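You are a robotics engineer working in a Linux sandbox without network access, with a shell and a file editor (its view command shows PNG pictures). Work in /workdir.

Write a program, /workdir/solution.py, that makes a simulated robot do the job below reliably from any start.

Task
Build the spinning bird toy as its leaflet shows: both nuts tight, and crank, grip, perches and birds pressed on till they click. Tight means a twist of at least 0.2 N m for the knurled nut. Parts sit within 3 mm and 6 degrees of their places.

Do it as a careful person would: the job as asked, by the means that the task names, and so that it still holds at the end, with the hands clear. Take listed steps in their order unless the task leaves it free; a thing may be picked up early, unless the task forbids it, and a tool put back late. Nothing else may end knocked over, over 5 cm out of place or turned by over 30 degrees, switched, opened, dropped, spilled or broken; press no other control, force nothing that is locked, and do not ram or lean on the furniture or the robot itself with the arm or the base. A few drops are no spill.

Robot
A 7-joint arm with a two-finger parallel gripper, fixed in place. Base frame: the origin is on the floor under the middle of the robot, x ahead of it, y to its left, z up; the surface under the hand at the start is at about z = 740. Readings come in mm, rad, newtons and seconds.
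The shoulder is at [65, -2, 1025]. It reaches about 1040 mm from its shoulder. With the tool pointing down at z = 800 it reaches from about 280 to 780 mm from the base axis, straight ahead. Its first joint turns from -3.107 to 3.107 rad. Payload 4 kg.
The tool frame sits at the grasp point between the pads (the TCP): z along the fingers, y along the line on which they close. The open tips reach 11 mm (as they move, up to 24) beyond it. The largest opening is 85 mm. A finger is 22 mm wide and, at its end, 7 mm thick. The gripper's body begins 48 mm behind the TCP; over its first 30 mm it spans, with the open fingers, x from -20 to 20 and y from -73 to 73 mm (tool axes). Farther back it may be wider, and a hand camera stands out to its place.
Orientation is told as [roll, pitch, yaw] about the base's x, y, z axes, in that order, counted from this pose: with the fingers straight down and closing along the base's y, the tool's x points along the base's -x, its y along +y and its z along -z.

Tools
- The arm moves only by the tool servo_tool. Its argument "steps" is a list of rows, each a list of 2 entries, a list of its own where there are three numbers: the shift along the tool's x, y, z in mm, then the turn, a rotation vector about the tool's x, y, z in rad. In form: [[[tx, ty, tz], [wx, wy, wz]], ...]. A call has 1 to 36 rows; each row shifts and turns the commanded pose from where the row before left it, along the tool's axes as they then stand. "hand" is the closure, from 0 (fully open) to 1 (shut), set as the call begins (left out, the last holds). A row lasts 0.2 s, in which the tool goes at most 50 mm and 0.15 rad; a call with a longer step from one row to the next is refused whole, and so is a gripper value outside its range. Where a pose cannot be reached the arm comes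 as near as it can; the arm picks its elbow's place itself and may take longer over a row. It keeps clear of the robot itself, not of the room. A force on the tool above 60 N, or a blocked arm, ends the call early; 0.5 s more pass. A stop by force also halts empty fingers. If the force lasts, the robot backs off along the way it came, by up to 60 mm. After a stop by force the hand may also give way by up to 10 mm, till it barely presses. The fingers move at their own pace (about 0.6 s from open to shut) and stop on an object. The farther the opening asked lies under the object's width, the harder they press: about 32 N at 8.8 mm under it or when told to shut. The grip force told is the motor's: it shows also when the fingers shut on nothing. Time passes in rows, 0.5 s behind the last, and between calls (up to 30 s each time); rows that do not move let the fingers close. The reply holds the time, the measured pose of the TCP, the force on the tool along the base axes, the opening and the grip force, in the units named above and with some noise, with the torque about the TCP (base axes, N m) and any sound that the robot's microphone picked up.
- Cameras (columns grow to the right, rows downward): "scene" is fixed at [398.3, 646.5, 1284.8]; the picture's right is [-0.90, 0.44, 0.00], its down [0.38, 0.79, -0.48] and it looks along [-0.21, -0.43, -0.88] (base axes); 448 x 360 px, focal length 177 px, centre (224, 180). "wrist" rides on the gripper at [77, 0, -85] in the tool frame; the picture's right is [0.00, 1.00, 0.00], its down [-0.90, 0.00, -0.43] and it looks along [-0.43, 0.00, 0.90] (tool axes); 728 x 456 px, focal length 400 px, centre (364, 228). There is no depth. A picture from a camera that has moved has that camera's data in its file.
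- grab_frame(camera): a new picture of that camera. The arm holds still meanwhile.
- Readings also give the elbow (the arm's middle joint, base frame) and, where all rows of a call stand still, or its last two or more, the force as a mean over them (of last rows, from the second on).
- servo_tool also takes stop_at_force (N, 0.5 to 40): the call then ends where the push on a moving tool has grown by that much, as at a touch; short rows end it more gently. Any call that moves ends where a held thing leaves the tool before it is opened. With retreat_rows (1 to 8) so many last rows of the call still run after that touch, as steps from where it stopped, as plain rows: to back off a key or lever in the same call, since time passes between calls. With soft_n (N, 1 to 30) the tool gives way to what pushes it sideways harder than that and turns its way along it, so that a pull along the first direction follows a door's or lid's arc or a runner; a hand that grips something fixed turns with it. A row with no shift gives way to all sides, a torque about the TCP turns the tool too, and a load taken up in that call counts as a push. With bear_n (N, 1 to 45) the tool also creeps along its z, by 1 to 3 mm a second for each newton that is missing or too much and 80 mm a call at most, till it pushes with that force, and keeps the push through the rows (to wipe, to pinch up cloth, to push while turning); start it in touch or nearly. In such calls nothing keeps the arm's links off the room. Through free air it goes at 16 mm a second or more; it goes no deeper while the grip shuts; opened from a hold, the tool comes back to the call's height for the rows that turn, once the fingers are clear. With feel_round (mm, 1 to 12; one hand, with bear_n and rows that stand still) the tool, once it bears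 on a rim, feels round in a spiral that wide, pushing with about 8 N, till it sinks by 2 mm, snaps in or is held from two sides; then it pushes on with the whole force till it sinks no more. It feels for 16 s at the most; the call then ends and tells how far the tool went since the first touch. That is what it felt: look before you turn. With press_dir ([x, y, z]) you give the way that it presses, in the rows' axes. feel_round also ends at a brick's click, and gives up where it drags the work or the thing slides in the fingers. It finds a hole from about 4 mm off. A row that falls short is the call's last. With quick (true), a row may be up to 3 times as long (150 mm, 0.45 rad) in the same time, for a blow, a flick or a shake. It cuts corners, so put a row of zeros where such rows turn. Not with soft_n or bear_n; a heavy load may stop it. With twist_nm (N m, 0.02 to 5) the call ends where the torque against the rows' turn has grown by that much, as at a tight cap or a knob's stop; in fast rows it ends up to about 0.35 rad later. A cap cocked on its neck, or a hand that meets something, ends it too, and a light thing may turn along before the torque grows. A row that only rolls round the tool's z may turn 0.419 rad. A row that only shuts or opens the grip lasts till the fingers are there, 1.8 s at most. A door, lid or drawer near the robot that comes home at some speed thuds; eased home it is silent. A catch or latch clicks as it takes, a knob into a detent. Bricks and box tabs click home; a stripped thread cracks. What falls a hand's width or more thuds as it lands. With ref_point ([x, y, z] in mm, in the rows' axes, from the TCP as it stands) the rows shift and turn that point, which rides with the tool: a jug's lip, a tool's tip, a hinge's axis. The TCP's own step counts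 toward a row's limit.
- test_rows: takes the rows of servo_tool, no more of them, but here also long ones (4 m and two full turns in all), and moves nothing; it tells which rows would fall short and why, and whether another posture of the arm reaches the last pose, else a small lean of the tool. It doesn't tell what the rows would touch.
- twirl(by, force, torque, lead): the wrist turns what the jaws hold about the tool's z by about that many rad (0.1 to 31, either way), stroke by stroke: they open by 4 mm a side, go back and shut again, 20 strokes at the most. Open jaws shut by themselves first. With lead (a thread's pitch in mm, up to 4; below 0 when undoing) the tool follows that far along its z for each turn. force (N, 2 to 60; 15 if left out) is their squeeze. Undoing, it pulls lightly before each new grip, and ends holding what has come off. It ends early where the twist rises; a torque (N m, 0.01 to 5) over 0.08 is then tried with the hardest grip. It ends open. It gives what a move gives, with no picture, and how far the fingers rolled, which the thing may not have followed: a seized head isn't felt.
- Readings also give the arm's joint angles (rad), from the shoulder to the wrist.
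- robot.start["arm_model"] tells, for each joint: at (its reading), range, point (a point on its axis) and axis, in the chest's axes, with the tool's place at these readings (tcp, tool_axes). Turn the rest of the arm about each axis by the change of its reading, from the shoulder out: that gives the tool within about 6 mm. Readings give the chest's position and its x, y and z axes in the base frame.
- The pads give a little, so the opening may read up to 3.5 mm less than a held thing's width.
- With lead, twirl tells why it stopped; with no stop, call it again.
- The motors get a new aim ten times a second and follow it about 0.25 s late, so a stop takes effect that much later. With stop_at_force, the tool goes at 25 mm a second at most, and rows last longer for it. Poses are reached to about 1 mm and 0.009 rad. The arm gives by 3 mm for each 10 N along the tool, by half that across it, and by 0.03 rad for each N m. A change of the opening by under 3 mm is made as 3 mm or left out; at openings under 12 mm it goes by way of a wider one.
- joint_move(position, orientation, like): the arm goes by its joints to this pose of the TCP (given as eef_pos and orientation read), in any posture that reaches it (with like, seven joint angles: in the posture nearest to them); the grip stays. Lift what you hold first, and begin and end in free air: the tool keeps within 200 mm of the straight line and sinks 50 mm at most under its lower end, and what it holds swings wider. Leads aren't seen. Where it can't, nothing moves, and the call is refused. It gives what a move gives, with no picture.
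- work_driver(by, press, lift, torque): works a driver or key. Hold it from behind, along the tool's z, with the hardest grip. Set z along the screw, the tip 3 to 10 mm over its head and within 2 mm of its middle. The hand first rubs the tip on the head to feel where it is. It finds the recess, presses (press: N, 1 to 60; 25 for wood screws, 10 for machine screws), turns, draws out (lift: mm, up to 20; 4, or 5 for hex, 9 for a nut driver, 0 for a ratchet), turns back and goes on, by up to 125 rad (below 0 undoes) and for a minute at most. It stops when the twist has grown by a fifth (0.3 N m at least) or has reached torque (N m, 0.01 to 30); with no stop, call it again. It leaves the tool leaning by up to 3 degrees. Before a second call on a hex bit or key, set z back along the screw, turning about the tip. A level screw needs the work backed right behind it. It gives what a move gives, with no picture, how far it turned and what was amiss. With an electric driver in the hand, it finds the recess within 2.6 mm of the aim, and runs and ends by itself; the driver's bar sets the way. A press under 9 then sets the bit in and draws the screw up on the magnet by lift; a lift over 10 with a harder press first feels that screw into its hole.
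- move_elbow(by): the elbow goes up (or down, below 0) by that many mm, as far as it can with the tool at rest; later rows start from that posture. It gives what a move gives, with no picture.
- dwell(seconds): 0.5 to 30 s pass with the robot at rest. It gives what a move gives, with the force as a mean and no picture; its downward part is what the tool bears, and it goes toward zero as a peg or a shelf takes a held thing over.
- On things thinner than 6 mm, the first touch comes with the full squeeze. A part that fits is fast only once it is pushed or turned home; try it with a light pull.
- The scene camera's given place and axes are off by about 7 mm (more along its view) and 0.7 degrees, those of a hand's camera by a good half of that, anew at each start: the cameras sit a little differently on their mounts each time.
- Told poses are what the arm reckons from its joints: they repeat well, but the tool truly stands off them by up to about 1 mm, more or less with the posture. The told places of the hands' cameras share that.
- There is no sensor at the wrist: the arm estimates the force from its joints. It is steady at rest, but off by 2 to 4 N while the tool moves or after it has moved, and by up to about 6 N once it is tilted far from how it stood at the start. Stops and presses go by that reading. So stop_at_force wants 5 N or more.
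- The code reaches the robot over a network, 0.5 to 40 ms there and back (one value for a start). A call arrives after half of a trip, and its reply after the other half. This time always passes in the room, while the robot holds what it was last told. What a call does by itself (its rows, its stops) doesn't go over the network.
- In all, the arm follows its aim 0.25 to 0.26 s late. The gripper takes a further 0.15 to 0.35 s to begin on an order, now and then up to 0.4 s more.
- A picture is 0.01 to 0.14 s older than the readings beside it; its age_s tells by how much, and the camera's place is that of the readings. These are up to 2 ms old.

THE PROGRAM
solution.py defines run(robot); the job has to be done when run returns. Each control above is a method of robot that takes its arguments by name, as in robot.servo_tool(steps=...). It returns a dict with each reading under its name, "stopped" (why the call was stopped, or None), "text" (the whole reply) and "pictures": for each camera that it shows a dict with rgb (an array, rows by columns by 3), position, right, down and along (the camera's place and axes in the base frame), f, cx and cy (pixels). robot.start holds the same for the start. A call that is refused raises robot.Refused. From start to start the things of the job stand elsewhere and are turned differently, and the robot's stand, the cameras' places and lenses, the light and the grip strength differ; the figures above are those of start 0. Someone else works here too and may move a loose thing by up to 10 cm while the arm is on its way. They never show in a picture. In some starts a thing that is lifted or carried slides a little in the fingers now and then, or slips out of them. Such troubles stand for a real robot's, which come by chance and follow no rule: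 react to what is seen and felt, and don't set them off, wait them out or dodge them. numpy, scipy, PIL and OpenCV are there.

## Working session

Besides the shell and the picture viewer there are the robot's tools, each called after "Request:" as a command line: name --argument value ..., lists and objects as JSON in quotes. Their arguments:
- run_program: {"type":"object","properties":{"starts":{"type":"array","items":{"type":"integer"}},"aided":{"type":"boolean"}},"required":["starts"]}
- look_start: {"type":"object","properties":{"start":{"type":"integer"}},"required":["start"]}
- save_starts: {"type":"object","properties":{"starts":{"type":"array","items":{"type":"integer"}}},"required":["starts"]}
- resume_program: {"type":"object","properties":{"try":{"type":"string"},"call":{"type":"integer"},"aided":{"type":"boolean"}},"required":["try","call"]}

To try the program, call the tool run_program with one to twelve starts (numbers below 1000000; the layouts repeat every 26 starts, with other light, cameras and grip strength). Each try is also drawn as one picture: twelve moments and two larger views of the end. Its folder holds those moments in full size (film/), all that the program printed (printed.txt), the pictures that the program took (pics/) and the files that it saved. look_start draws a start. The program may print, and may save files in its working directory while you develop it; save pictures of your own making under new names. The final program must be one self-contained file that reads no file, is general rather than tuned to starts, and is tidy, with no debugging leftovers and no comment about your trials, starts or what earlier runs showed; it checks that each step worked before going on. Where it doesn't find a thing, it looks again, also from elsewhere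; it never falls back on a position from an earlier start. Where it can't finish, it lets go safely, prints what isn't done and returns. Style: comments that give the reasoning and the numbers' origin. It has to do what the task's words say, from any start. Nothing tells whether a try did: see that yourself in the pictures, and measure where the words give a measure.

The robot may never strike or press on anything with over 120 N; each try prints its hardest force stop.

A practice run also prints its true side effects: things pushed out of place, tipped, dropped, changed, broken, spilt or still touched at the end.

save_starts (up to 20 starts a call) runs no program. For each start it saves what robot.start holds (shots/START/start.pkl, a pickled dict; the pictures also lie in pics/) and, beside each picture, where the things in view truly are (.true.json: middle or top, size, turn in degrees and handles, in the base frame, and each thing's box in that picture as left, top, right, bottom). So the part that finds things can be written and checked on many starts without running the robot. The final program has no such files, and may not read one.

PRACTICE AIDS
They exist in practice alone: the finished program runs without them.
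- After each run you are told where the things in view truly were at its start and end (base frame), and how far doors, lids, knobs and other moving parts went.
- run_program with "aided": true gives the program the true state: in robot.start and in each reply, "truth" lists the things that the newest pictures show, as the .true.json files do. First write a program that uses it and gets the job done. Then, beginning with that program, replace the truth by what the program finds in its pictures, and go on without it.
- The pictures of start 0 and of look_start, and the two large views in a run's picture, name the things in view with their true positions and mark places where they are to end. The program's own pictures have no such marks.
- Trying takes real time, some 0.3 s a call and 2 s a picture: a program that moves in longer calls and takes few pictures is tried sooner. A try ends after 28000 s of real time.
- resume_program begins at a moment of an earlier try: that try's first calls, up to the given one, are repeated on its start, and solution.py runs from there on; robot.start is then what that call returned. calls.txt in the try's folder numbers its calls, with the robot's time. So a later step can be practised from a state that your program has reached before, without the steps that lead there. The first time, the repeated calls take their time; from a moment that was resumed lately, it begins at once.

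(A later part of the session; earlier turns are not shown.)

View /workdir/v/s.png

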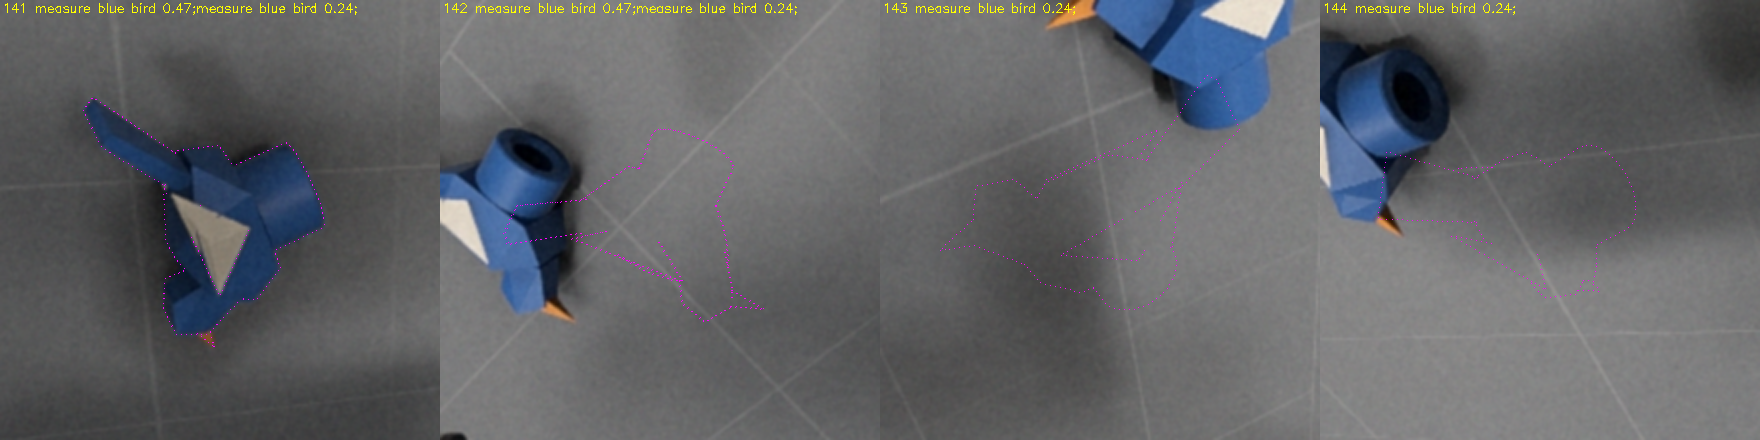

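Request:
run_program --starts '[174,176,177,178,179,181,191,198,197,182,194,206]'

```text
start 174: the program ran to its end; ended at 1304 s after 831 calls; force stops 0; side effects: none; picture: runs/022_start174/film.png
truly, at the start (base frame, mm): toy base middle [457.0, 344.0, 778.0], turned 141.0 degrees; green gear middle [428.0, 554.0, 768.0], turned -44.0 degrees; red gear middle [252.0, 376.0, 768.0], turned -36.0 degrees; yellow gear middle [277.0, 495.0, 768.0], turned 157.0 degrees; blue gear middle [107.0, 484.0, 768.0], turned 35.0 degrees; gear bridge middle [418.0, 209.0, 761.0], turned -46.0 degrees; knurled nut middle [175.0, 591.0, 752.0], turned 48.0 degrees; knurled nut middle [359.0, 650.0, 749.0], turned -2.0 degrees; green crank middle [816.0, 48.0, 758.0], turned 90.0 degrees; crank grip middle [672.0, 258.0, 758.0], turned 148.0 degrees; red perch middle [704.0, 191.0, 805.0], turned -46.0 degrees; red bird middle [732.0, -54.0, 759.0], turned 148.0 degrees; yellow perch middle [649.0, 139.0, 787.0], turned -46.0 degrees; yellow bird middle [622.0, -95.0, 759.0], turned -107.0 degrees; blue perch middle [473.0, 63.0, 757.0], turned 40.0 degrees; blue bird middle [846.0, 127.0, 758.0], turned 71.0 degrees
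truly, at the end (base frame, mm): toy base middle [457.0, 344.0, 778.0], turned 141.0 degrees; green gear middle [517.0, 295.0, 790.0], turned -59.0 degrees; red gear middle [473.0, 330.0, 790.0], turned -114.0 degrees; yellow gear middle [435.0, 361.0, 790.0], turned 82.0 degrees; blue gear middle [397.0, 392.0, 790.0], turned 66.0 degrees; gear bridge middle [456.0, 344.0, 789.0], turned 141.0 degrees; knurled nut middle [358.0, 423.0, 800.0], turned 31.0 degrees; red perch middle [473.0, 330.0, 854.0], turned -9.0 degrees; red bird middle [470.0, 328.0, 915.0], turned 36.0 degrees; yellow perch middle [435.0, 361.0, 837.0], turned -16.0 degrees; yellow bird middle [432.0, 358.0, 880.0], turned 51.0 degrees; blue bird middle [394.0, 389.0, 845.0], turned 51.0 degrees; grey work board middle [479.0, 267.0, 751.0], turned -46.0 degrees; bird toy leaflet middle [717.0, 514.0, 873.0], turned -44.0 degrees
done

start 176: the program ran to its end; ended at 1231 s after 795 calls; force stops 0; side effects: none; picture: runs/022_start176/film.png
truly, at the start (base frame, mm): toy base middle [403.0, 375.0, 778.0], turned -55.0 degrees; green gear middle [44.0, 564.0, 768.0], turned -22.0 degrees; red gear middle [218.0, 640.0, 768.0], turned -9.0 degrees; yellow gear middle [316.0, 575.0, 768.0], turned 91.0 degrees; blue gear middle [246.0, 756.0, 764.0], turned 162.0 degrees; gear bridge middle [337.0, 280.0, 761.0], turned -45.0 degrees; knurled nut middle [375.0, 614.0, 747.0], turned -151.0 degrees; knurled nut middle [426.0, 505.0, 757.0], turned -22.0 degrees; green crank middle [710.0, 145.0, 758.0], turned 164.0 degrees; crank grip middle [691.0, 314.0, 748.0], turned 168.0 degrees; red perch middle [623.0, 269.0, 805.0], turned -45.0 degrees; red bird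 middle [766.0, 188.0, 759.0], turned -27.0 degrees; yellow perch middle [570.0, 216.0, 787.0], turned -45.0 degrees; yellow bird middle [499.0, 210.0, 759.0], turned 52.0 degrees; blue perch middle [536.0, 420.0, 757.0], turned 93.0 degrees; blue bird middle [593.0, 62.0, 759.0], turned 76.0 degrees
truly, at the end (base frame, mm): toy base middle [402.0, 374.0, 778.0], turned -55.0 degrees; green gear middle [357.0, 438.0, 790.0], turned -53.0 degrees; red gear middle [390.0, 392.0, 790.0], turned 21.0 degrees; yellow gear middle [418.0, 352.0, 790.0], turned 124.0 degrees; gear bridge middle [402.0, 375.0, 789.0], turned -54.0 degrees; knurled nut middle [329.0, 477.0, 800.0], turned -42.0 degrees; green crank middle [352.0, 426.0, 815.0], turned -113.0 degrees; red perch middle [390.0, 392.0, 854.0], turned -41.0 degrees; red bird middle [387.0, 389.0, 915.0], turned 49.0 degrees; yellow perch middle [418.0, 352.0, 837.0], turned -40.0 degrees; yellow bird middle [422.0, 354.0, 880.0], turned -145.0 degrees; blue bird middle [451.0, 311.0, 845.0], turned 170.0 degrees; grey work board middle [397.0, 340.0, 751.0], turned -45.0 degrees; bird toy leaflet middle [646.0, 603.0, 873.0], turned -41.0 degrees
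done

start 177: the program ran to its end; ended at 1142 s after 743 calls; force stops 0; side effects: none; picture: runs/022_start177/film.png
truly, at the start (base frame, mm): toy base middle [499.0, 377.0, 778.0], turned 150.0 degrees; green gear middle [246.0, 480.0, 768.0], turned -110.0 degrees; red gear middle [522.0, 540.0, 766.0], turned 135.0 degrees; yellow gear middle [231.0, 618.0, 768.0], turned -29.0 degrees; blue gear middle [383.0, 706.0, 763.0], turned 87.0 degrees; gear bridge middle [425.0, 268.0, 761.0], turned -45.0 degrees; knurled nut middle [268.0, 714.0, 757.0], turned 172.0 degrees; knurled nut middle [406.0, 629.0, 757.0], turned -45.0 degrees; green crank middle [450.0, 153.0, 758.0], turned 3.0 degrees; crank grip middle [714.0, 178.0, 758.0], turned 36.0 degrees; red perch middle [711.0, 256.0, 805.0], turned -45.0 degrees; red bird middle [754.0, 213.0, 759.0], turned 116.0 degrees; yellow perch middle [658.0, 203.0, 787.0], turned -45.0 degrees; yellow bird middle [734.0, -2.0, 759.0], turned -25.0 degrees; blue perch middle [669.0, 166.0, 757.0], turned 143.0 degrees; blue bird middle [402.0, 185.0, 759.0], turned 78.0 degrees
truly, at the end (base frame, mm): toy base middle [499.0, 377.0, 778.0], turned 150.0 degrees; green gear middle [566.0, 338.0, 790.0], turned -142.0 degrees; red gear middle [517.0, 366.0, 790.0], turned 134.0 degrees; yellow gear middle [475.0, 391.0, 790.0], turned -119.0 degrees; blue gear middle [433.0, 416.0, 790.0], turned 74.0 degrees; gear bridge middle [499.0, 377.0, 789.0], turned 150.0 degrees; knurled nut middle [608.0, 314.0, 800.0], turned 130.0 degrees; knurled nut middle [390.0, 440.0, 800.0], turned -73.0 degrees; green crank middle [576.0, 347.0, 815.0], turned 45.0 degrees; crank grip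 middle [586.0, 358.0, 832.0], turned 133.0 degrees; red perch middle [517.0, 366.0, 854.0], turned -56.0 degrees; red bird middle [515.0, 363.0, 915.0], turned 44.0 degrees; yellow perch middle [475.0, 391.0, 837.0], turned -65.0 degrees; yellow bird middle [472.0, 389.0, 880.0], turned 45.0 degrees; blue bird middle [430.0, 413.0, 845.0], turned 44.0 degrees; grey work board middle [485.0, 328.0, 751.0], turned -45.0 degrees
done

start 178: the program ran to its end; ended at 1284 s after 875 calls; force stops 0; side effects: none; picture: runs/022_start178/film.png
truly, at the start (base frame, mm): toy base middle [577.0, -144.0, 776.0], turned -158.0 degrees; green gear middle [629.0, 223.0, 768.0], turned -160.0 degrees; red gear middle [352.0, 15.0, 768.0], turned 13.0 degrees; yellow gear middle [465.0, 117.0, 768.0], turned -177.0 degrees; blue gear middle [344.0, 150.0, 768.0], turned 1.0 degrees; gear bridge middle [386.0, -190.0, 761.0], turned -90.0 degrees; knurled nut middle [443.0, 4.0, 757.0], turned 40.0 degrees; knurled nut middle [606.0, 79.0, 757.0], turned -40.0 degrees; green crank middle [296.0, -149.0, 754.0], turned 143.0 degrees; crank grip middle [342.0, -352.0, 758.0], turned 169.0 degrees; red perch middle [581.0, -400.0, 805.0], turned -90.0 degrees; red bird middle [553.0, -473.0, 759.0], turned -95.0 degrees; yellow perch middle [506.0, -400.0, 787.0], turned -90.0 degrees; yellow bird middle [588.0, -280.0, 759.0], turned -7.0 degrees; blue perch middle [532.0, -569.0, 757.0], turned 165.0 degrees; blue bird middle [349.0, -552.0, 759.0], turned 35.0 degrees
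truly, at the end (base frame, mm): toy base middle [578.0, -144.0, 776.0], turned -158.0 degrees; green gear middle [651.0, -115.0, 787.0], turned 157.0 degrees; red gear middle [597.0, -136.0, 788.0], turned 7.0 degrees; yellow gear middle [552.0, -155.0, 789.0], turned 172.0 degrees; blue gear middle [507.0, -173.0, 790.0], turned 8.0 degrees; gear bridge middle [578.0, -144.0, 787.0], turned -158.0 degrees; knurled nut middle [462.0, -192.0, 800.0], turned -57.0 degrees; green crank middle [638.0, -113.0, 812.0], turned 172.0 degrees; crank grip middle [624.0, -111.0, 829.0], turned -112.0 degrees; red perch middle [598.0, -136.0, 852.0], turned -50.0 degrees; red bird middle [596.0, -135.0, 913.0], turned -8.0 degrees; yellow perch middle [553.0, -155.0, 835.0], turned -57.0 degrees; yellow bird middle [558.0, -156.0, 879.0], turned 161.0 degrees; blue perch middle [508.0, -173.0, 819.0], turned -70.0 degrees; blue bird middle [512.0, -175.0, 845.0], turned 157.0 degrees; grey work board middle [471.0, -190.0, 751.0], turned -90.0 degrees
done

start 179: the program ran to its end; ended at 1481 s after 1021 calls; force stops 0; side effects: none; picture: runs/022_start179/film.png
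truly, at the start (base frame, mm): toy base middle [533.0, 334.0, 778.0], turned -45.0 degrees; green gear middle [135.0, 478.0, 768.0], turned -156.0 degrees; red gear middle [317.0, 473.0, 768.0], turned 100.0 degrees; yellow gear middle [406.0, 665.0, 764.0], turned -156.0 degrees; blue gear middle [478.0, 586.0, 764.0], turned -140.0 degrees; gear bridge middle [441.0, 242.0, 761.0], turned -45.0 degrees; knurled nut middle [315.0, 634.0, 757.0], turned 57.0 degrees; knurled nut middle [330.0, 571.0, 757.0], turned -82.0 degrees; green crank middle [615.0, 40.0, 758.0], turned 164.0 degrees; red perch middle [727.0, 232.0, 805.0], turned -45.0 degrees; yellow perch middle [674.0, 179.0, 787.0], turned -45.0 degrees; yellow bird middle [656.0, 375.0, 758.0], turned -34.0 degrees; blue bird middle [533.0, 42.0, 759.0], turned 47.0 degrees; grey work board middle [501.0, 302.0, 751.0], turned -45.0 degrees
truly, at the end (base frame, mm): toy base middle [533.0, 334.0, 778.0], turned -45.0 degrees; green gear middle [478.0, 389.0, 790.0], turned -156.0 degrees; red gear middle [518.0, 349.0, 790.0], turned 0.0 degrees; yellow gear middle [552.0, 315.0, 790.0], turned -133.0 degrees; blue gear middle [587.0, 280.0, 790.0], turned -123.0 degrees; gear bridge middle [533.0, 334.0, 789.0], turned -45.0 degrees; knurled nut middle [444.0, 423.0, 800.0], turned -16.0 degrees; knurled nut middle [622.0, 245.0, 800.0], turned 17.0 degrees; green crank middle [487.0, 399.0, 815.0], turned 46.0 degrees; crank grip middle [497.0, 410.0, 832.0], turned 131.0 degrees; red perch middle [518.0, 349.0, 854.0], turned -32.0 degrees; red bird middle [515.0, 347.0, 915.0], turned 45.0 degrees; yellow perch middle [552.0, 315.0, 837.0], turned -29.0 degrees; yellow bird middle [556.0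, 316.0, 880.0], turned -151.0 degrees; blue perch middle [587.0, 280.0, 819.0], turned -30.0 degrees; blue bird middle [590.0, 282.0, 845.0], turned -150.0 degrees
done

start 181: the program ran to its end; ended at 1326 s after 791 calls; force stops 0; side effects: none; picture: runs/022_start181/film.png
truly, at the start (base frame, mm): toy base middle [561.0, 360.0, 778.0], turned 90.0 degrees; green gear middle [382.0, 707.0, 764.0], turned 152.0 degrees; red gear middle [199.0, 419.0, 768.0], turned -158.0 degrees; yellow gear middle [274.0, 634.0, 768.0], turned -19.0 degrees; blue gear middle [200.0, 704.0, 765.0], turned -49.0 degrees; gear bridge middle [407.0, 280.0, 761.0], turned -45.0 degrees; knurled nut middle [370.0, 506.0, 757.0], turned 180.0 degrees; knurled nut middle [433.0, 541.0, 757.0], turned -118.0 degrees; green crank middle [775.0, 236.0, 758.0], turned 130.0 degrees; red perch middle [694.0, 269.0, 805.0], turned -45.0 degrees; red bird middle [709.0, 11.0, 759.0], turned 166.0 degrees; yellow perch middle [641.0, 216.0, 787.0], turned -45.0 degrees; yellow bird middle [689.0, 115.0, 759.0], turned -62.0 degrees; blue bird middle [392.0, 192.0, 759.0], turned 48.0 degrees
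truly, at the end (base frame, mm): toy base middle [561.0, 360.0, 778.0], turned 90.0 degrees; green gear middle [561.0, 282.0, 790.0], turned 112.0 degrees; red gear middle [561.0, 339.0, 790.0], turned -131.0 degrees; yellow gear middle [561.0, 388.0, 790.0], turned -4.0 degrees; blue gear middle [561.0, 437.0, 790.0], turned -40.0 degrees; gear bridge middle [561.0, 360.0, 789.0], turned 89.0 degrees; knurled nut middle [562.0, 486.0, 800.0], turned 115.0 degrees; knurled nut middle [560.0, 234.0, 800.0], turned 175.0 degrees; green crank middle [549.0, 276.0, 815.0], turned -151.0 degrees; crank grip middle [536.0, 269.0, 832.0], turned -135.0 degrees; red perch middle [561.0, 339.0, 854.0], turned 131.0 degrees; red bird middle [558.0, 336.0, 915.0], turned 44.0 degrees; yellow perch middle [561.0, 388.0, 837.0], turned 13.0 degrees; yellow bird middle [558.0, 385.0, 880.0], turned 44.0 degrees; blue perch middle [561.0, 437.0, 819.0], turned 165.0 degrees; blue bird middle [559.0, 433.0, 845.0], turned 59.0 degrees
done

start 191: the program ran to its end; ended at 1541 s after 1131 calls; force stops 0; side effects: none; picture: runs/022_start191/film.png
truly, at the start (base frame, mm): toy base middle [535.0, 337.0, 778.0], turned -45.0 degrees; green gear middle [133.0, 516.0, 768.0], turned -63.0 degrees; red gear middle [313.0, 398.0, 768.0], turned -142.0 degrees; yellow gear middle [274.0, 667.0, 768.0], turned -76.0 degrees; blue gear middle [306.0, 528.0, 768.0], turned -97.0 degrees; gear bridge middle [443.0, 245.0, 761.0], turned -45.0 degrees; knurled nut middle [426.0, 643.0, 747.0], turned -139.0 degrees; knurled nut middle [503.0, 498.0, 757.0], turned 56.0 degrees; green crank middle [741.0, 290.0, 758.0], turned -150.0 degrees; crank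 grip middle [377.0, 166.0, 752.0], turned -137.0 degrees; red perch middle [729.0, 234.0, 805.0], turned -45.0 degrees; red bird middle [902.0, 190.0, 749.0], turned -103.0 degrees; yellow perch middle [676.0, 181.0, 787.0], turned -45.0 degrees; yellow bird middle [785.0, 34.0, 759.0], turned 126.0 degrees; blue perch middle [684.0, 251.0, 757.0], turned -46.0 degrees; blue bird middle [743.0, -43.0, 759.0], turned -84.0 degrees
truly, at the end (base frame, mm): toy base middle [535.0, 337.0, 778.0], turned -45.0 degrees; green gear middle [479.0, 392.0, 790.0], turned -88.0 degrees; red gear middle [520.0, 352.0, 790.0], turned 120.0 degrees; yellow gear middle [554.0, 318.0, 790.0], turned -75.0 degrees; blue gear middle [589.0, 283.0, 790.0], turned -179.0 degrees; gear bridge middle [535.0, 338.0, 789.0], turned -45.0 degrees; knurled nut middle [446.0, 426.0, 800.0], turned -147.0 degrees; green crank middle [488.0, 401.0, 815.0], turned 47.0 degrees; crank grip middle [498.0, 412.0, 832.0], turned 171.0 degrees; red perch middle [520.0, 352.0, 854.0], turned 1.0 degrees; red bird middle [516.0, 350.0, 915.0], turned 30.0 degrees; yellow perch middle [554.0, 318.0, 837.0], turned -16.0 degrees; yellow bird middle [558.0, 319.0, 880.0], turned -164.0 degrees; blue perch middle [589.0, 283.0, 819.0], turned -89.0 degrees; blue bird middle [593.0, 284.0, 845.0], turned -164.0 degrees; grey work board middle [503.0, 305.0, 751.0], turned -45.0 degrees
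done

start 198: the program ran to its end; ended at 1125 s after 743 calls; force stops 0; side effects: none; picture: runs/022_start198/film.png
truly, at the start (base frame, mm): toy base middle [491.0, -112.0, 778.0], turned -92.0 degrees; green gear middle [409.0, 98.0, 768.0], turned 74.0 degrees; red gear middle [553.0, 86.0, 768.0], turned -102.0 degrees; yellow gear middle [683.0, -5.0, 758.0], turned -43.0 degrees; blue gear middle [672.0, 192.0, 764.0], turned 179.0 degrees; gear bridge middle [412.0, -159.0, 761.0], turned -88.0 degrees; knurled nut middle [587.0, 213.0, 757.0], turned -52.0 degrees; knurled nut middle [512.0, 163.0, 757.0], turned 165.0 degrees; green crank middle [489.0, -453.0, 758.0], turned -69.0 degrees; red perch middle [615.0, -362.0, 805.0], turned -88.0 degrees; red bird middle [366.0, -281.0, 759.0], turned -46.0 degrees; yellow perch middle [540.0, -364.0, 787.0], turned -88.0 degrees; yellow bird middle [432.0, -524.0, 759.0], turned 88.0 degrees; blue perch middle [574.0, -260.0, 757.0], turned 86.0 degrees; blue bird middle [507.0, -377.0, 759.0], turned 94.0 degrees; grey work board middle [497.0, -156.0, 751.0], turned -88.0 degrees
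truly, at the end (base frame, mm): toy base middle [492.0, -112.0, 778.0], turned -91.0 degrees; green gear middle [494.0, -34.0, 790.0], turned 65.0 degrees; red gear middle [492.0, -91.0, 790.0], turned 164.0 degrees; yellow gear middle [491.0, -139.0, 790.0], turned -62.0 degrees; gear bridge middle [492.0, -112.0, 789.0], turned -91.0 degrees; knurled nut middle [495.0, 14.0, 800.0], turned 112.0 degrees; green crank middle [482.0, -40.0, 815.0], turned -153.0 degrees; crank grip middle [469.0, -46.0, 832.0], turned -19.0 degrees; red perch middle [492.0, -91.0, 854.0], turned -51.0 degrees; red bird middle [488.0, -89.0, 915.0], turned -17.0 degrees; yellow perch middle [491.0, -139.0, 837.0], turned -94.0 degrees; yellow bird middle [495.0, -140.0, 880.0], turned 178.0 degrees; blue bird middle [493.0, -189.0, 845.0], turned 163.0 degrees; grey work board middle [497.0, -156.0, 751.0], turned -88.0 degrees; bird toy leaflet middle [836.0, -140.0, 873.0], turned -90.0 degrees
done

start 197: the program ran to its end; ended at 1226 s after 839 calls; force stops 0; side effects: none; picture: runs/022_start197/film.png
truly, at the start (base frame, mm): toy base middle [453.0, 294.0, 778.0], turned 127.0 degrees; green gear middle [126.0, 477.0, 768.0], turned 146.0 degrees; red gear middle [199.0, 371.0, 768.0], turned 142.0 degrees; yellow gear middle [427.0, 602.0, 758.0], turned -173.0 degrees; blue gear middle [290.0, 434.0, 768.0], turned 64.0 degrees; gear bridge middle [407.0, 209.0, 761.0], turned -45.0 degrees; knurled nut middle [197.0, 600.0, 757.0], turned 99.0 degrees; knurled nut middle [291.0, 655.0, 757.0], turned 20.0 degrees; green crank middle [640.0, -92.0, 758.0], turned -45.0 degrees; crank grip middle [569.0, -93.0, 748.0], turned -125.0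 degrees; red perch middle [694.0, 199.0, 805.0], turned -45.0 degrees; yellow perch middle [641.0, 146.0, 787.0], turned -45.0 degrees; yellow bird middle [526.0, 79.0, 759.0], turned 47.0 degrees; blue perch middle [716.0, 132.0, 757.0], turned 99.0 degrees; blue bird middle [785.0, 189.0, 759.0], turned -136.0 degrees
truly, at the end (base frame, mm): toy base middle [452.0, 294.0, 778.0], turned 127.0 degrees; green gear middle [500.0, 232.0, 790.0], turned 105.0 degrees; red gear middle [465.0, 277.0, 791.0], turned -9.0 degrees; gear bridge middle [452.0, 293.0, 789.0], turned 127.0 degrees; knurled nut middle [529.0, 194.0, 800.0], turned -12.0 degrees; green crank middle [489.0, 224.0, 815.0], turned -144.0 degrees; crank grip middle [477.0, 215.0, 832.0], turned -23.0 degrees; red perch middle [465.0, 277.0, 854.0], turned -21.0 degrees; red bird middle [461.0, 275.0, 915.0], turned 22.0 degrees; yellow perch middle [435.0, 316.0, 837.0], turned -39.0 degrees; yellow bird middle [432.0, 313.0, 880.0], turned 37.0 degrees; blue bird middle [403.0, 352.0, 845.0], turned 37.0 degrees; grey work board middle [467.0, 269.0, 751.0], turned -45.0 degrees; bird toy leaflet middle [728.0, 491.0, 873.0], turned -53.0 degrees
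done

start 182: the program ran to its end; ended at 1148 s after 739 calls; force stops 0; side effects: none; picture: runs/022_start182/film.png
truly, at the start (base frame, mm): toy base middle [590.0, 301.0, 778.0], turned -77.0 degrees; green gear middle [419.0, 562.0, 767.0], turned 93.0 degrees; red gear middle [507.0, 485.0, 765.0], turned 142.0 degrees; yellow gear middle [222.0, 412.0, 768.0], turned 48.0 degrees; blue gear middle [340.0, 305.0, 768.0], turned -156.0 degrees; gear bridge middle [478.0, 139.0, 761.0], turned -45.0 degrees; knurled nut middle [200.0, 482.0, 751.0], turned 72.0 degrees; knurled nut middle [255.0, 350.0, 757.0], turned -168.0 degrees; green crank middle [521.0, 23.0, 758.0], turned 95.0 degrees; crank grip middle [632.0, 68.0, 758.0], turned 74.0 degrees; red perch middle [764.0, 128.0, 805.0], turned -45.0 degrees; red bird middle [878.0, 53.0, 759.0], turned -11.0 degrees; yellow perch middle [711.0, 75.0, 787.0], turned -45.0 degrees; yellow bird middle [747.0, 204.0, 759.0], turned -11.0 degrees; blue perch middle [700.0, 33.0, 757.0], turned 65.0 degrees; blue bird middle [621.0, 24.0, 759.0], turned -36.0 degrees
truly, at the end (base frame, mm): toy base middle [591.0, 300.0, 778.0], turned -78.0 degrees; green gear middle [574.0, 377.0, 790.0], turned 79.0 degrees; red gear middle [586.0, 322.0, 790.0], turned 117.0 degrees; yellow gear middle [596.0, 273.0, 790.0], turned 43.0 degrees; blue gear middle [607.0, 226.0, 790.0], turned -94.0 degrees; gear bridge middle [591.0, 300.0, 789.0], turned -78.0 degrees; knurled nut middle [564.0, 424.0, 800.0], turned 125.0 degrees; green crank middle [564.0, 384.0, 815.0], turned 147.0 degrees; crank grip middle [551.0, 392.0, 832.0], turned 146.0 degrees; red perch middle [586.0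, 322.0, 854.0], turned -46.0 degrees; red bird middle [583.0, 319.0, 915.0], turned 42.0 degrees; yellow perch middle [596.0, 273.0, 837.0], turned -18.0 degrees; yellow bird middle [600.0, 274.0, 880.0], turned -167.0 degrees; blue bird middle [611.0, 228.0, 845.0], turned -153.0 degrees; grey work board middle [538.0, 199.0, 751.0], turned -45.0 degrees; bird toy leaflet middle [783.0, 445.0, 873.0], turned -49.0 degrees
done

start 194: the program ran to its end; ended at 1277 s after 894 calls; force stops 0; side effects: none; picture: runs/022_start194/film.png
truly, at the start (base frame, mm): toy base middle [571.0, -221.0, 776.0], turned 41.0 degrees; green gear middle [353.0, 62.0, 768.0], turned -57.0 degrees; red gear middle [356.0, -66.0, 768.0], turned -34.0 degrees; yellow gear middle [556.0, 137.0, 768.0], turned -4.0 degrees; blue gear middle [517.0, -21.0, 768.0], turned 25.0 degrees; gear bridge middle [384.0, -275.0, 761.0], turned -90.0 degrees; knurled nut middle [610.0, 35.0, 757.0], turned 16.0 degrees; knurled nut middle [619.0, 98.0, 757.0], turned 32.0 degrees; green crank middle [314.0, -202.0, 758.0], turned 72.0 degrees; crank grip middle [292.0, -281.0, 748.0], turned -158.0 degrees; red perch middle [580.0, -484.0, 805.0], turned -90.0 degrees; red bird middle [330.0, -655.0, 759.0], turned 111.0 degrees; yellow perch middle [505.0, -485.0, 787.0], turned -90.0 degrees; yellow bird middle [644.0, -404.0, 751.0], turned -53.0 degrees; blue perch middle [458.0, -372.0, 757.0], turned -121.0 degrees; blue bird middle [305.0, -517.0, 759.0], turned 30.0 degrees
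truly, at the end (base frame, mm): toy base middle [572.0, -222.0, 776.0], turned 41.0 degrees; green gear middle [513.0, -273.0, 790.0], turned -119.0 degrees; red gear middle [556.0, -235.0, 789.0], turned -1.0 degrees; yellow gear middle [593.0, -203.0, 788.0], turned -19.0 degrees; blue gear middle [630.0, -171.0, 788.0], turned 56.0 degrees; gear bridge middle [573.0, -222.0, 787.0], turned 41.0 degrees; knurled nut middle [477.0, -304.0, 801.0], turned -76.0 degrees; knurled nut middle [667.0, -139.0, 796.0], turned -23.0 degrees; green crank middle [512.0, -261.0, 814.0], turned 100.0 degrees; crank grip middle [510.0, -246.0, 832.0], turned -168.0 degrees; red perch middle [557.0, -235.0, 853.0], turned -64.0 degrees; red bird middle [555.0, -234.0, 914.0], turned -20.0 degrees; yellow perch middle [594.0, -203.0, 835.0], turned -45.0 degrees; yellow bird middle [592.0, -202.0, 878.0], turned -19.0 degrees; blue perch middle [631.0, -171.0, 816.0], turned 71.0 degrees; blue bird middle [627.0, -171.0, 842.0], turned -4.0 degrees
done

start 206: the program ran to its end; ended at 1311 s after 839 calls; force stops 0; side effects: none; picture: runs/022_start206/film.png
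truly, at the start (base frame, mm): toy base middle [580.0, -112.0, 778.0], turned 77.0 degrees; green gear middle [367.0, 288.0, 768.0], turned 128.0 degrees; red gear middle [494.0, 218.0, 768.0], turned -168.0 degrees; yellow gear middle [497.0, 343.0, 768.0], turned -118.0 degrees; blue gear middle [662.0, 111.0, 763.0], turned 65.0 degrees; gear bridge middle [386.0, -77.0, 761.0], turned -89.0 degrees; knurled nut middle [644.0, 209.0, 750.0], turned -147.0 degrees; green crank middle [432.0, -198.0, 758.0], turned 92.0 degrees; crank grip middle [669.0, -381.0, 748.0], turned -62.0 degrees; red perch middle [584.0, -284.0, 805.0], turned -89.0 degrees; red bird middle [376.0, -387.0, 759.0], turned 43.0 degrees; yellow perch middle [509.0, -285.0, 787.0], turned -89.0 degrees; yellow bird middle [477.0, -453.0, 759.0], turned 79.0 degrees; blue bird middle [434.0, -98.0, 759.0], turned 66.0 degrees; grey work board middle [471.0, -76.0, 751.0], turned -89.0 degrees; bird toy leaflet middle [842.0, -199.0, 873.0], turned -90.0 degrees
truly, at the end (base frame, mm): toy base middle [580.0, -112.0, 778.0], turned 78.0 degrees; green gear middle [563.0, -189.0, 790.0], turned 79.0 degrees; red gear middle [575.0, -133.0, 790.0], turned -115.0 degrees; yellow gear middle [586.0, -85.0, 790.0], turned -109.0 degrees; blue gear middle [596.0, -37.0, 790.0], turned 133.0 degrees; gear bridge middle [580.0, -112.0, 789.0], turned 77.0 degrees; knurled nut middle [553.0, -235.0, 800.0], turned -166.0 degrees; green crank middle [556.0, -178.0, 815.0], turned 123.0 degrees; crank grip middle [548.0, -165.0, 832.0], turned -104.0 degrees; red perch middle [575.0, -133.0, 854.0], turned -72.0 degrees; red bird middle [572.0, -135.0, 915.0], turned 32.0 degrees; yellow perch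 middle [586.0, -85.0, 837.0], turned -62.0 degrees; yellow bird middle [582.0, -84.0, 880.0], turned -12.0 degrees; blue bird middle [592.0, -37.0, 845.0], turned 1.0 degrees; grey work board middle [471.0, -76.0, 751.0], turned -89.0 degrees; bird toy leaflet middle [842.0, -199.0, 873.0], turned -90.0 degrees
done
```

```bash
cd /workdir; for d in runs/022_start*; do echo == $d snaps $(grep -c "heard: snap" $d/log.txt) torque $(grep -c "torque asked" $d/log.txt); grep -E "TROUBLE|SLID|feel|mesh|aside|awkward|refused| top " $d/log.txt | cut -c1-150; done
```

```text
== runs/022_start174 snaps 8 torque 2
1111 awkward blue bird 120 True
== runs/022_start176 snaps 8 torque 2
121 feel pos [-2.  -1.9 -0.8] F [-1.5 -1.1  0.2] w 17.5 stopped in row 3: it sank and bears again, or is held from t ['the tool went since the first t
251 feel pos [ 0.4  0.3 -0.8] F [ 1.6 -1.   0.7] w 33.9 stopped in row 3: it sank and bears again, or is held from t ['the tool went since the first t
1101 refused [ 1.38  0.34  0.53  2.11  2.66 -0.24  1.1 ] would fall short: row 7, 8, 9, 10 (row 7: the arm would meet the robot's body; short by 1.0 m
1101 refused [ 1.38  0.34  0.53  2.11  2.66 -0.24  1.1 ] would fall short: row 7, 8, 9, 10 (row 7: the arm would meet the robot's body; short by 1.0 m
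== runs/022_start177 snaps 8 torque 2
== runs/022_start178 snaps 8 torque 2
890 TROUBLE the arm stopped short (stopped in row 21: the held thing left the tool; the commanded pose is now the measured one) stopped in row 21: the
973 TROUBLE the arm stopped short (stopped in row 14: the held thing left the tool; the commanded pose is now the measured one) stopped in row 14: the
1233 top pos [0.2 0.1 1.4] F [-1.9  0.4  1.8] w 0.0 stopped in row 2: the force on the tool changed by as much a []
== runs/022_start179 snaps 8 torque 2
182 feel pos [-0.   0.3 -0.5] F [ 2.3 -1.3  3.9] w 17.7 stopped in row 3: it sank and bears again, or is held from t ['the tool went since the first t
506 TROUBLE the arm stopped short (stopped in row 6: the held thing left the tool; the commanded pose is now the measured one) stopped in row 6: the h
985 TROUBLE the arm stopped short (stopped in row 5: the held thing left the tool; the commanded pose is now the measured one) stopped in row 5: the h
1468 top pos [ 0.4 -0.2  1.4] F [ 0.2 -0.2  7.4] w 0.0  []
== runs/022_start181 snaps 8 torque 2
722 aside red perch
910 feel pos [-0.4 -0.2 -0.2] F [-0.6  1.8  2.3] w 43.9 stopped in row 3: it sank and bears again, or is held from t ['the tool went since the first t
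== runs/022_start182 snaps 8 torque 2
172 feel pos [-0.2 -0.1 -0.6] F [0.2 0.7 3. ] w 17.6 stopped in row 3: it sank and bears again, or is held from t ['the tool went since the first touc
230 feel pos [-0.   0.5 -0.3] F [0.8 0.1 1.9] w 17.9 stopped in row 3: it sank and bears again, or is held from t ['the tool went since the first touc
== runs/022_start191 snaps 8 torque 2
63 TROUBLE the views of the base do not agree None
927 feel pos [0.2 0.3 5.4] F [1.4 0.2 2.4] w 44.2 stopped in row 3: it sank and bears again, or is held from t ['the tool went since the first touch: 
1065 feel pos [0.6 4.2 3.4] F [1.7 0.3 0.1] w 16.0 stopped in row 3: it sank and bears again, or is held from t ['the tool went since the first touch:
1086 aside red perch
1202 feel pos [-0.4 -0.9 -0.2] F [ 0.2 -1.6  2.3] w 14.4 stopped in row 3: it sank and bears again, or is held from t ['the tool went since the first 
1432 top pos [-0.3  0.5  3.5] F [0.5 0.4 1.6] w 0.0 stopped in row 3: the force on the tool changed by as much a []
1526 top pos [-0.7  0.4  3. ] F [-0.8  1.1  2.5] w 0.0 stopped in row 3: the force on the tool changed by as much a []
== runs/022_start194 snaps 8 torque 2
242 hold bridge q0.87 at [ 571 -221  810] d [0.1 0.  4.8] [-0.   0.5 -0. ] tilt 0.9 pics [59] tight 0.59 loose 0.87 SLID
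764 awkward grip 76 True
788 hold grip q0.81 at [550  67 778] d [-0.3  1.  -0.5] [-5.7  1.9 18.7] tilt 94.4 pics [97] tight 0.19 loose 0.81 SLID
818 TROUBLE the arm stopped short (stopped in row 6: the held thing left the tool; the commanded pose is now the measured one) stopped in row 6: the h
1048 TROUBLE the blue bird is no longer where it was None
1076 TROUBLE the arm stopped short (stopped in row 8: the held thing left the tool; the commanded pose is now the measured one) stopped in row 8: the 
1147 awkward yellow bird 75 True
1238 hold red bird q0.54 at [548  64 777] d [-0.4  2.6  1.4] [-2.7 -2.1  4.8] tilt 85.2 pics [184] tight 0.28 loose 0.54 SLID
== runs/022_start197 snaps 8 torque 2
112 TROUBLE the arm stopped short (stopped in row 6: the held thing left the tool; the commanded pose is now the measured one) stopped in row 6: the h
880 refused [-0.2   1.02 -0.8   1.33  0.96  0.91  0.77] would fall short: row 11, 12 (row 11: joint 7 at its end (1 is at the shoulder); short by 3.0 
== runs/022_start198 snaps 8 torque 2
1112 top pos [ 0.5 -0.2  1.6] F [ 0.2 -0.3  2.3] w 0.0 stopped in row 2: the force on the tool changed by as much a []
== runs/022_start206 snaps 8 torque 2
198 feel pos [ 0.2 -0.  -0.7] F [-0.5  2.9  7.9] w 17.7  ['the tool went since the first touch: [-0.2, 0.1, -0.5]']
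290 aside red perch
930 hold grip q0.80 at [367 301 761] d [ 2.  -0.1 -3. ] [-0.1 -0.3  0.1] tilt 89.7 pics [109] tight 0.66 loose 0.80 SLID
944 feel pos [-1.   3.7  0.8] F [ 2.3  0.8 -0.8] w 15.6 stopped in row 3: it sank and bears again, or is held from t ['the tool went since the first t
```

View /workdir/runs/022_start177/film.png

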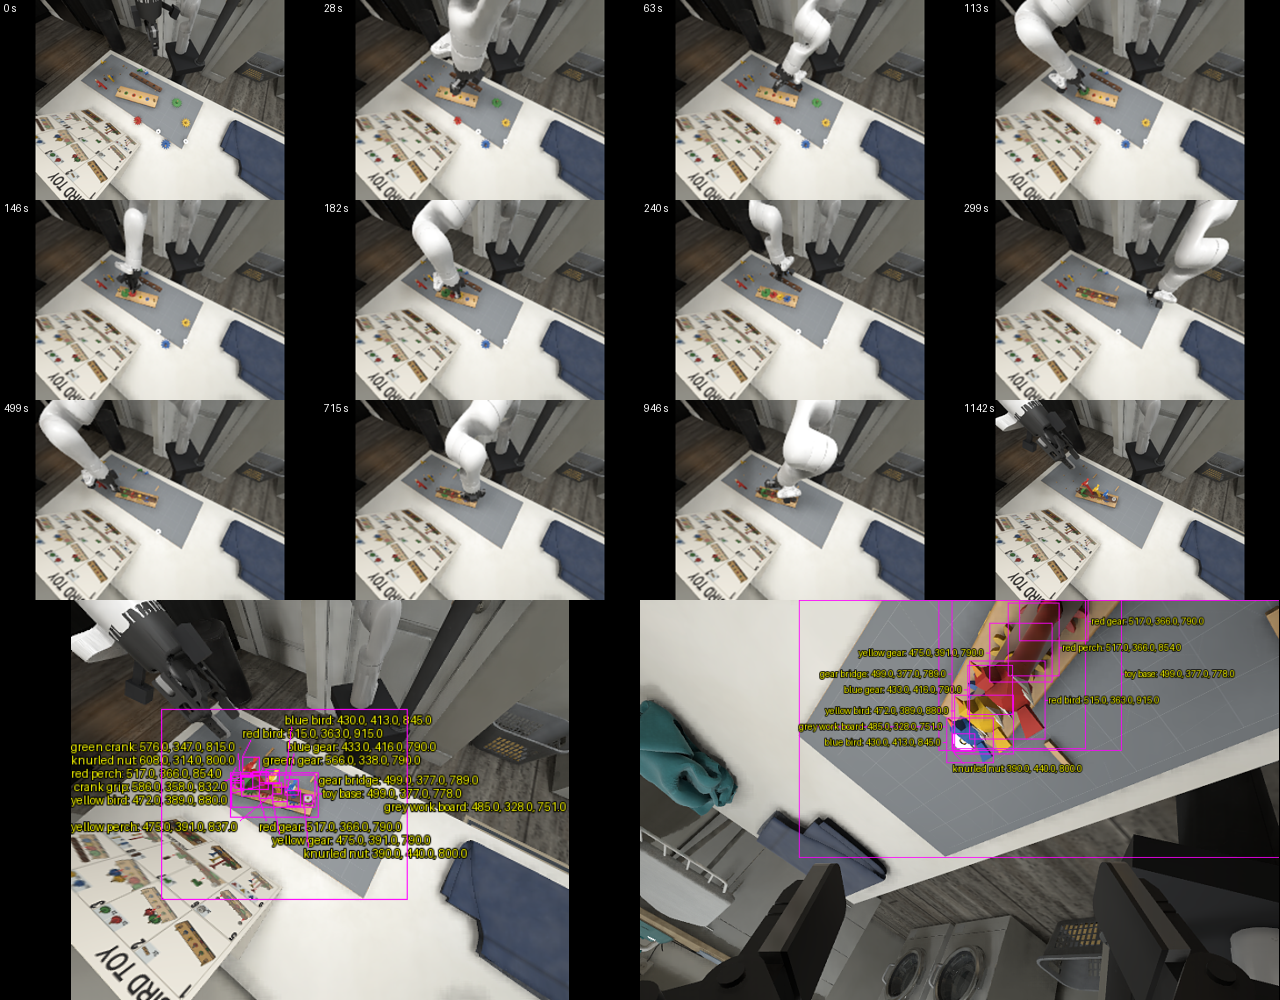

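```bash
cd /workdir; ls v | head -80; ls runs/022_start177 runs/022_start177/film
```

```text
a.png
b.png
bird.txt
bird165.npy
c.png
cb.txt
crank.txt
grip.txt
l1.png
l2.png
perch.txt
s.png
s0.png
s1.png
s5.png
scene_a.png
scene_b.png
scene_c.png
t.png
runs/022_start177:
calls.txt
ck_blue_bird.pkl
ck_blue_gear.pkl
ck_blue_perch.pkl
ck_bridge.pkl
ck_crank.pkl
ck_first_nut.pkl
ck_green_gear.pkl
ck_grip.pkl
ck_red_bird.pkl
ck_red_gear.pkl
ck_red_perch.pkl
ck_second_nut.pkl
ck_yellow_bird.pkl
ck_yellow_gear.pkl
ck_yellow_perch.pkl
film
film.png
log.txt
pics
pics.pkl
printed.txt
solution.py

runs/022_start177/film:
00_0s.png
01_28s.png
02_63s.png
03_113s.png
04_146s.png
05_182s.png
06_240s.png
07_299s.png
08_499s.png
09_715s.png
10_946s.png
11_1142s.png
```

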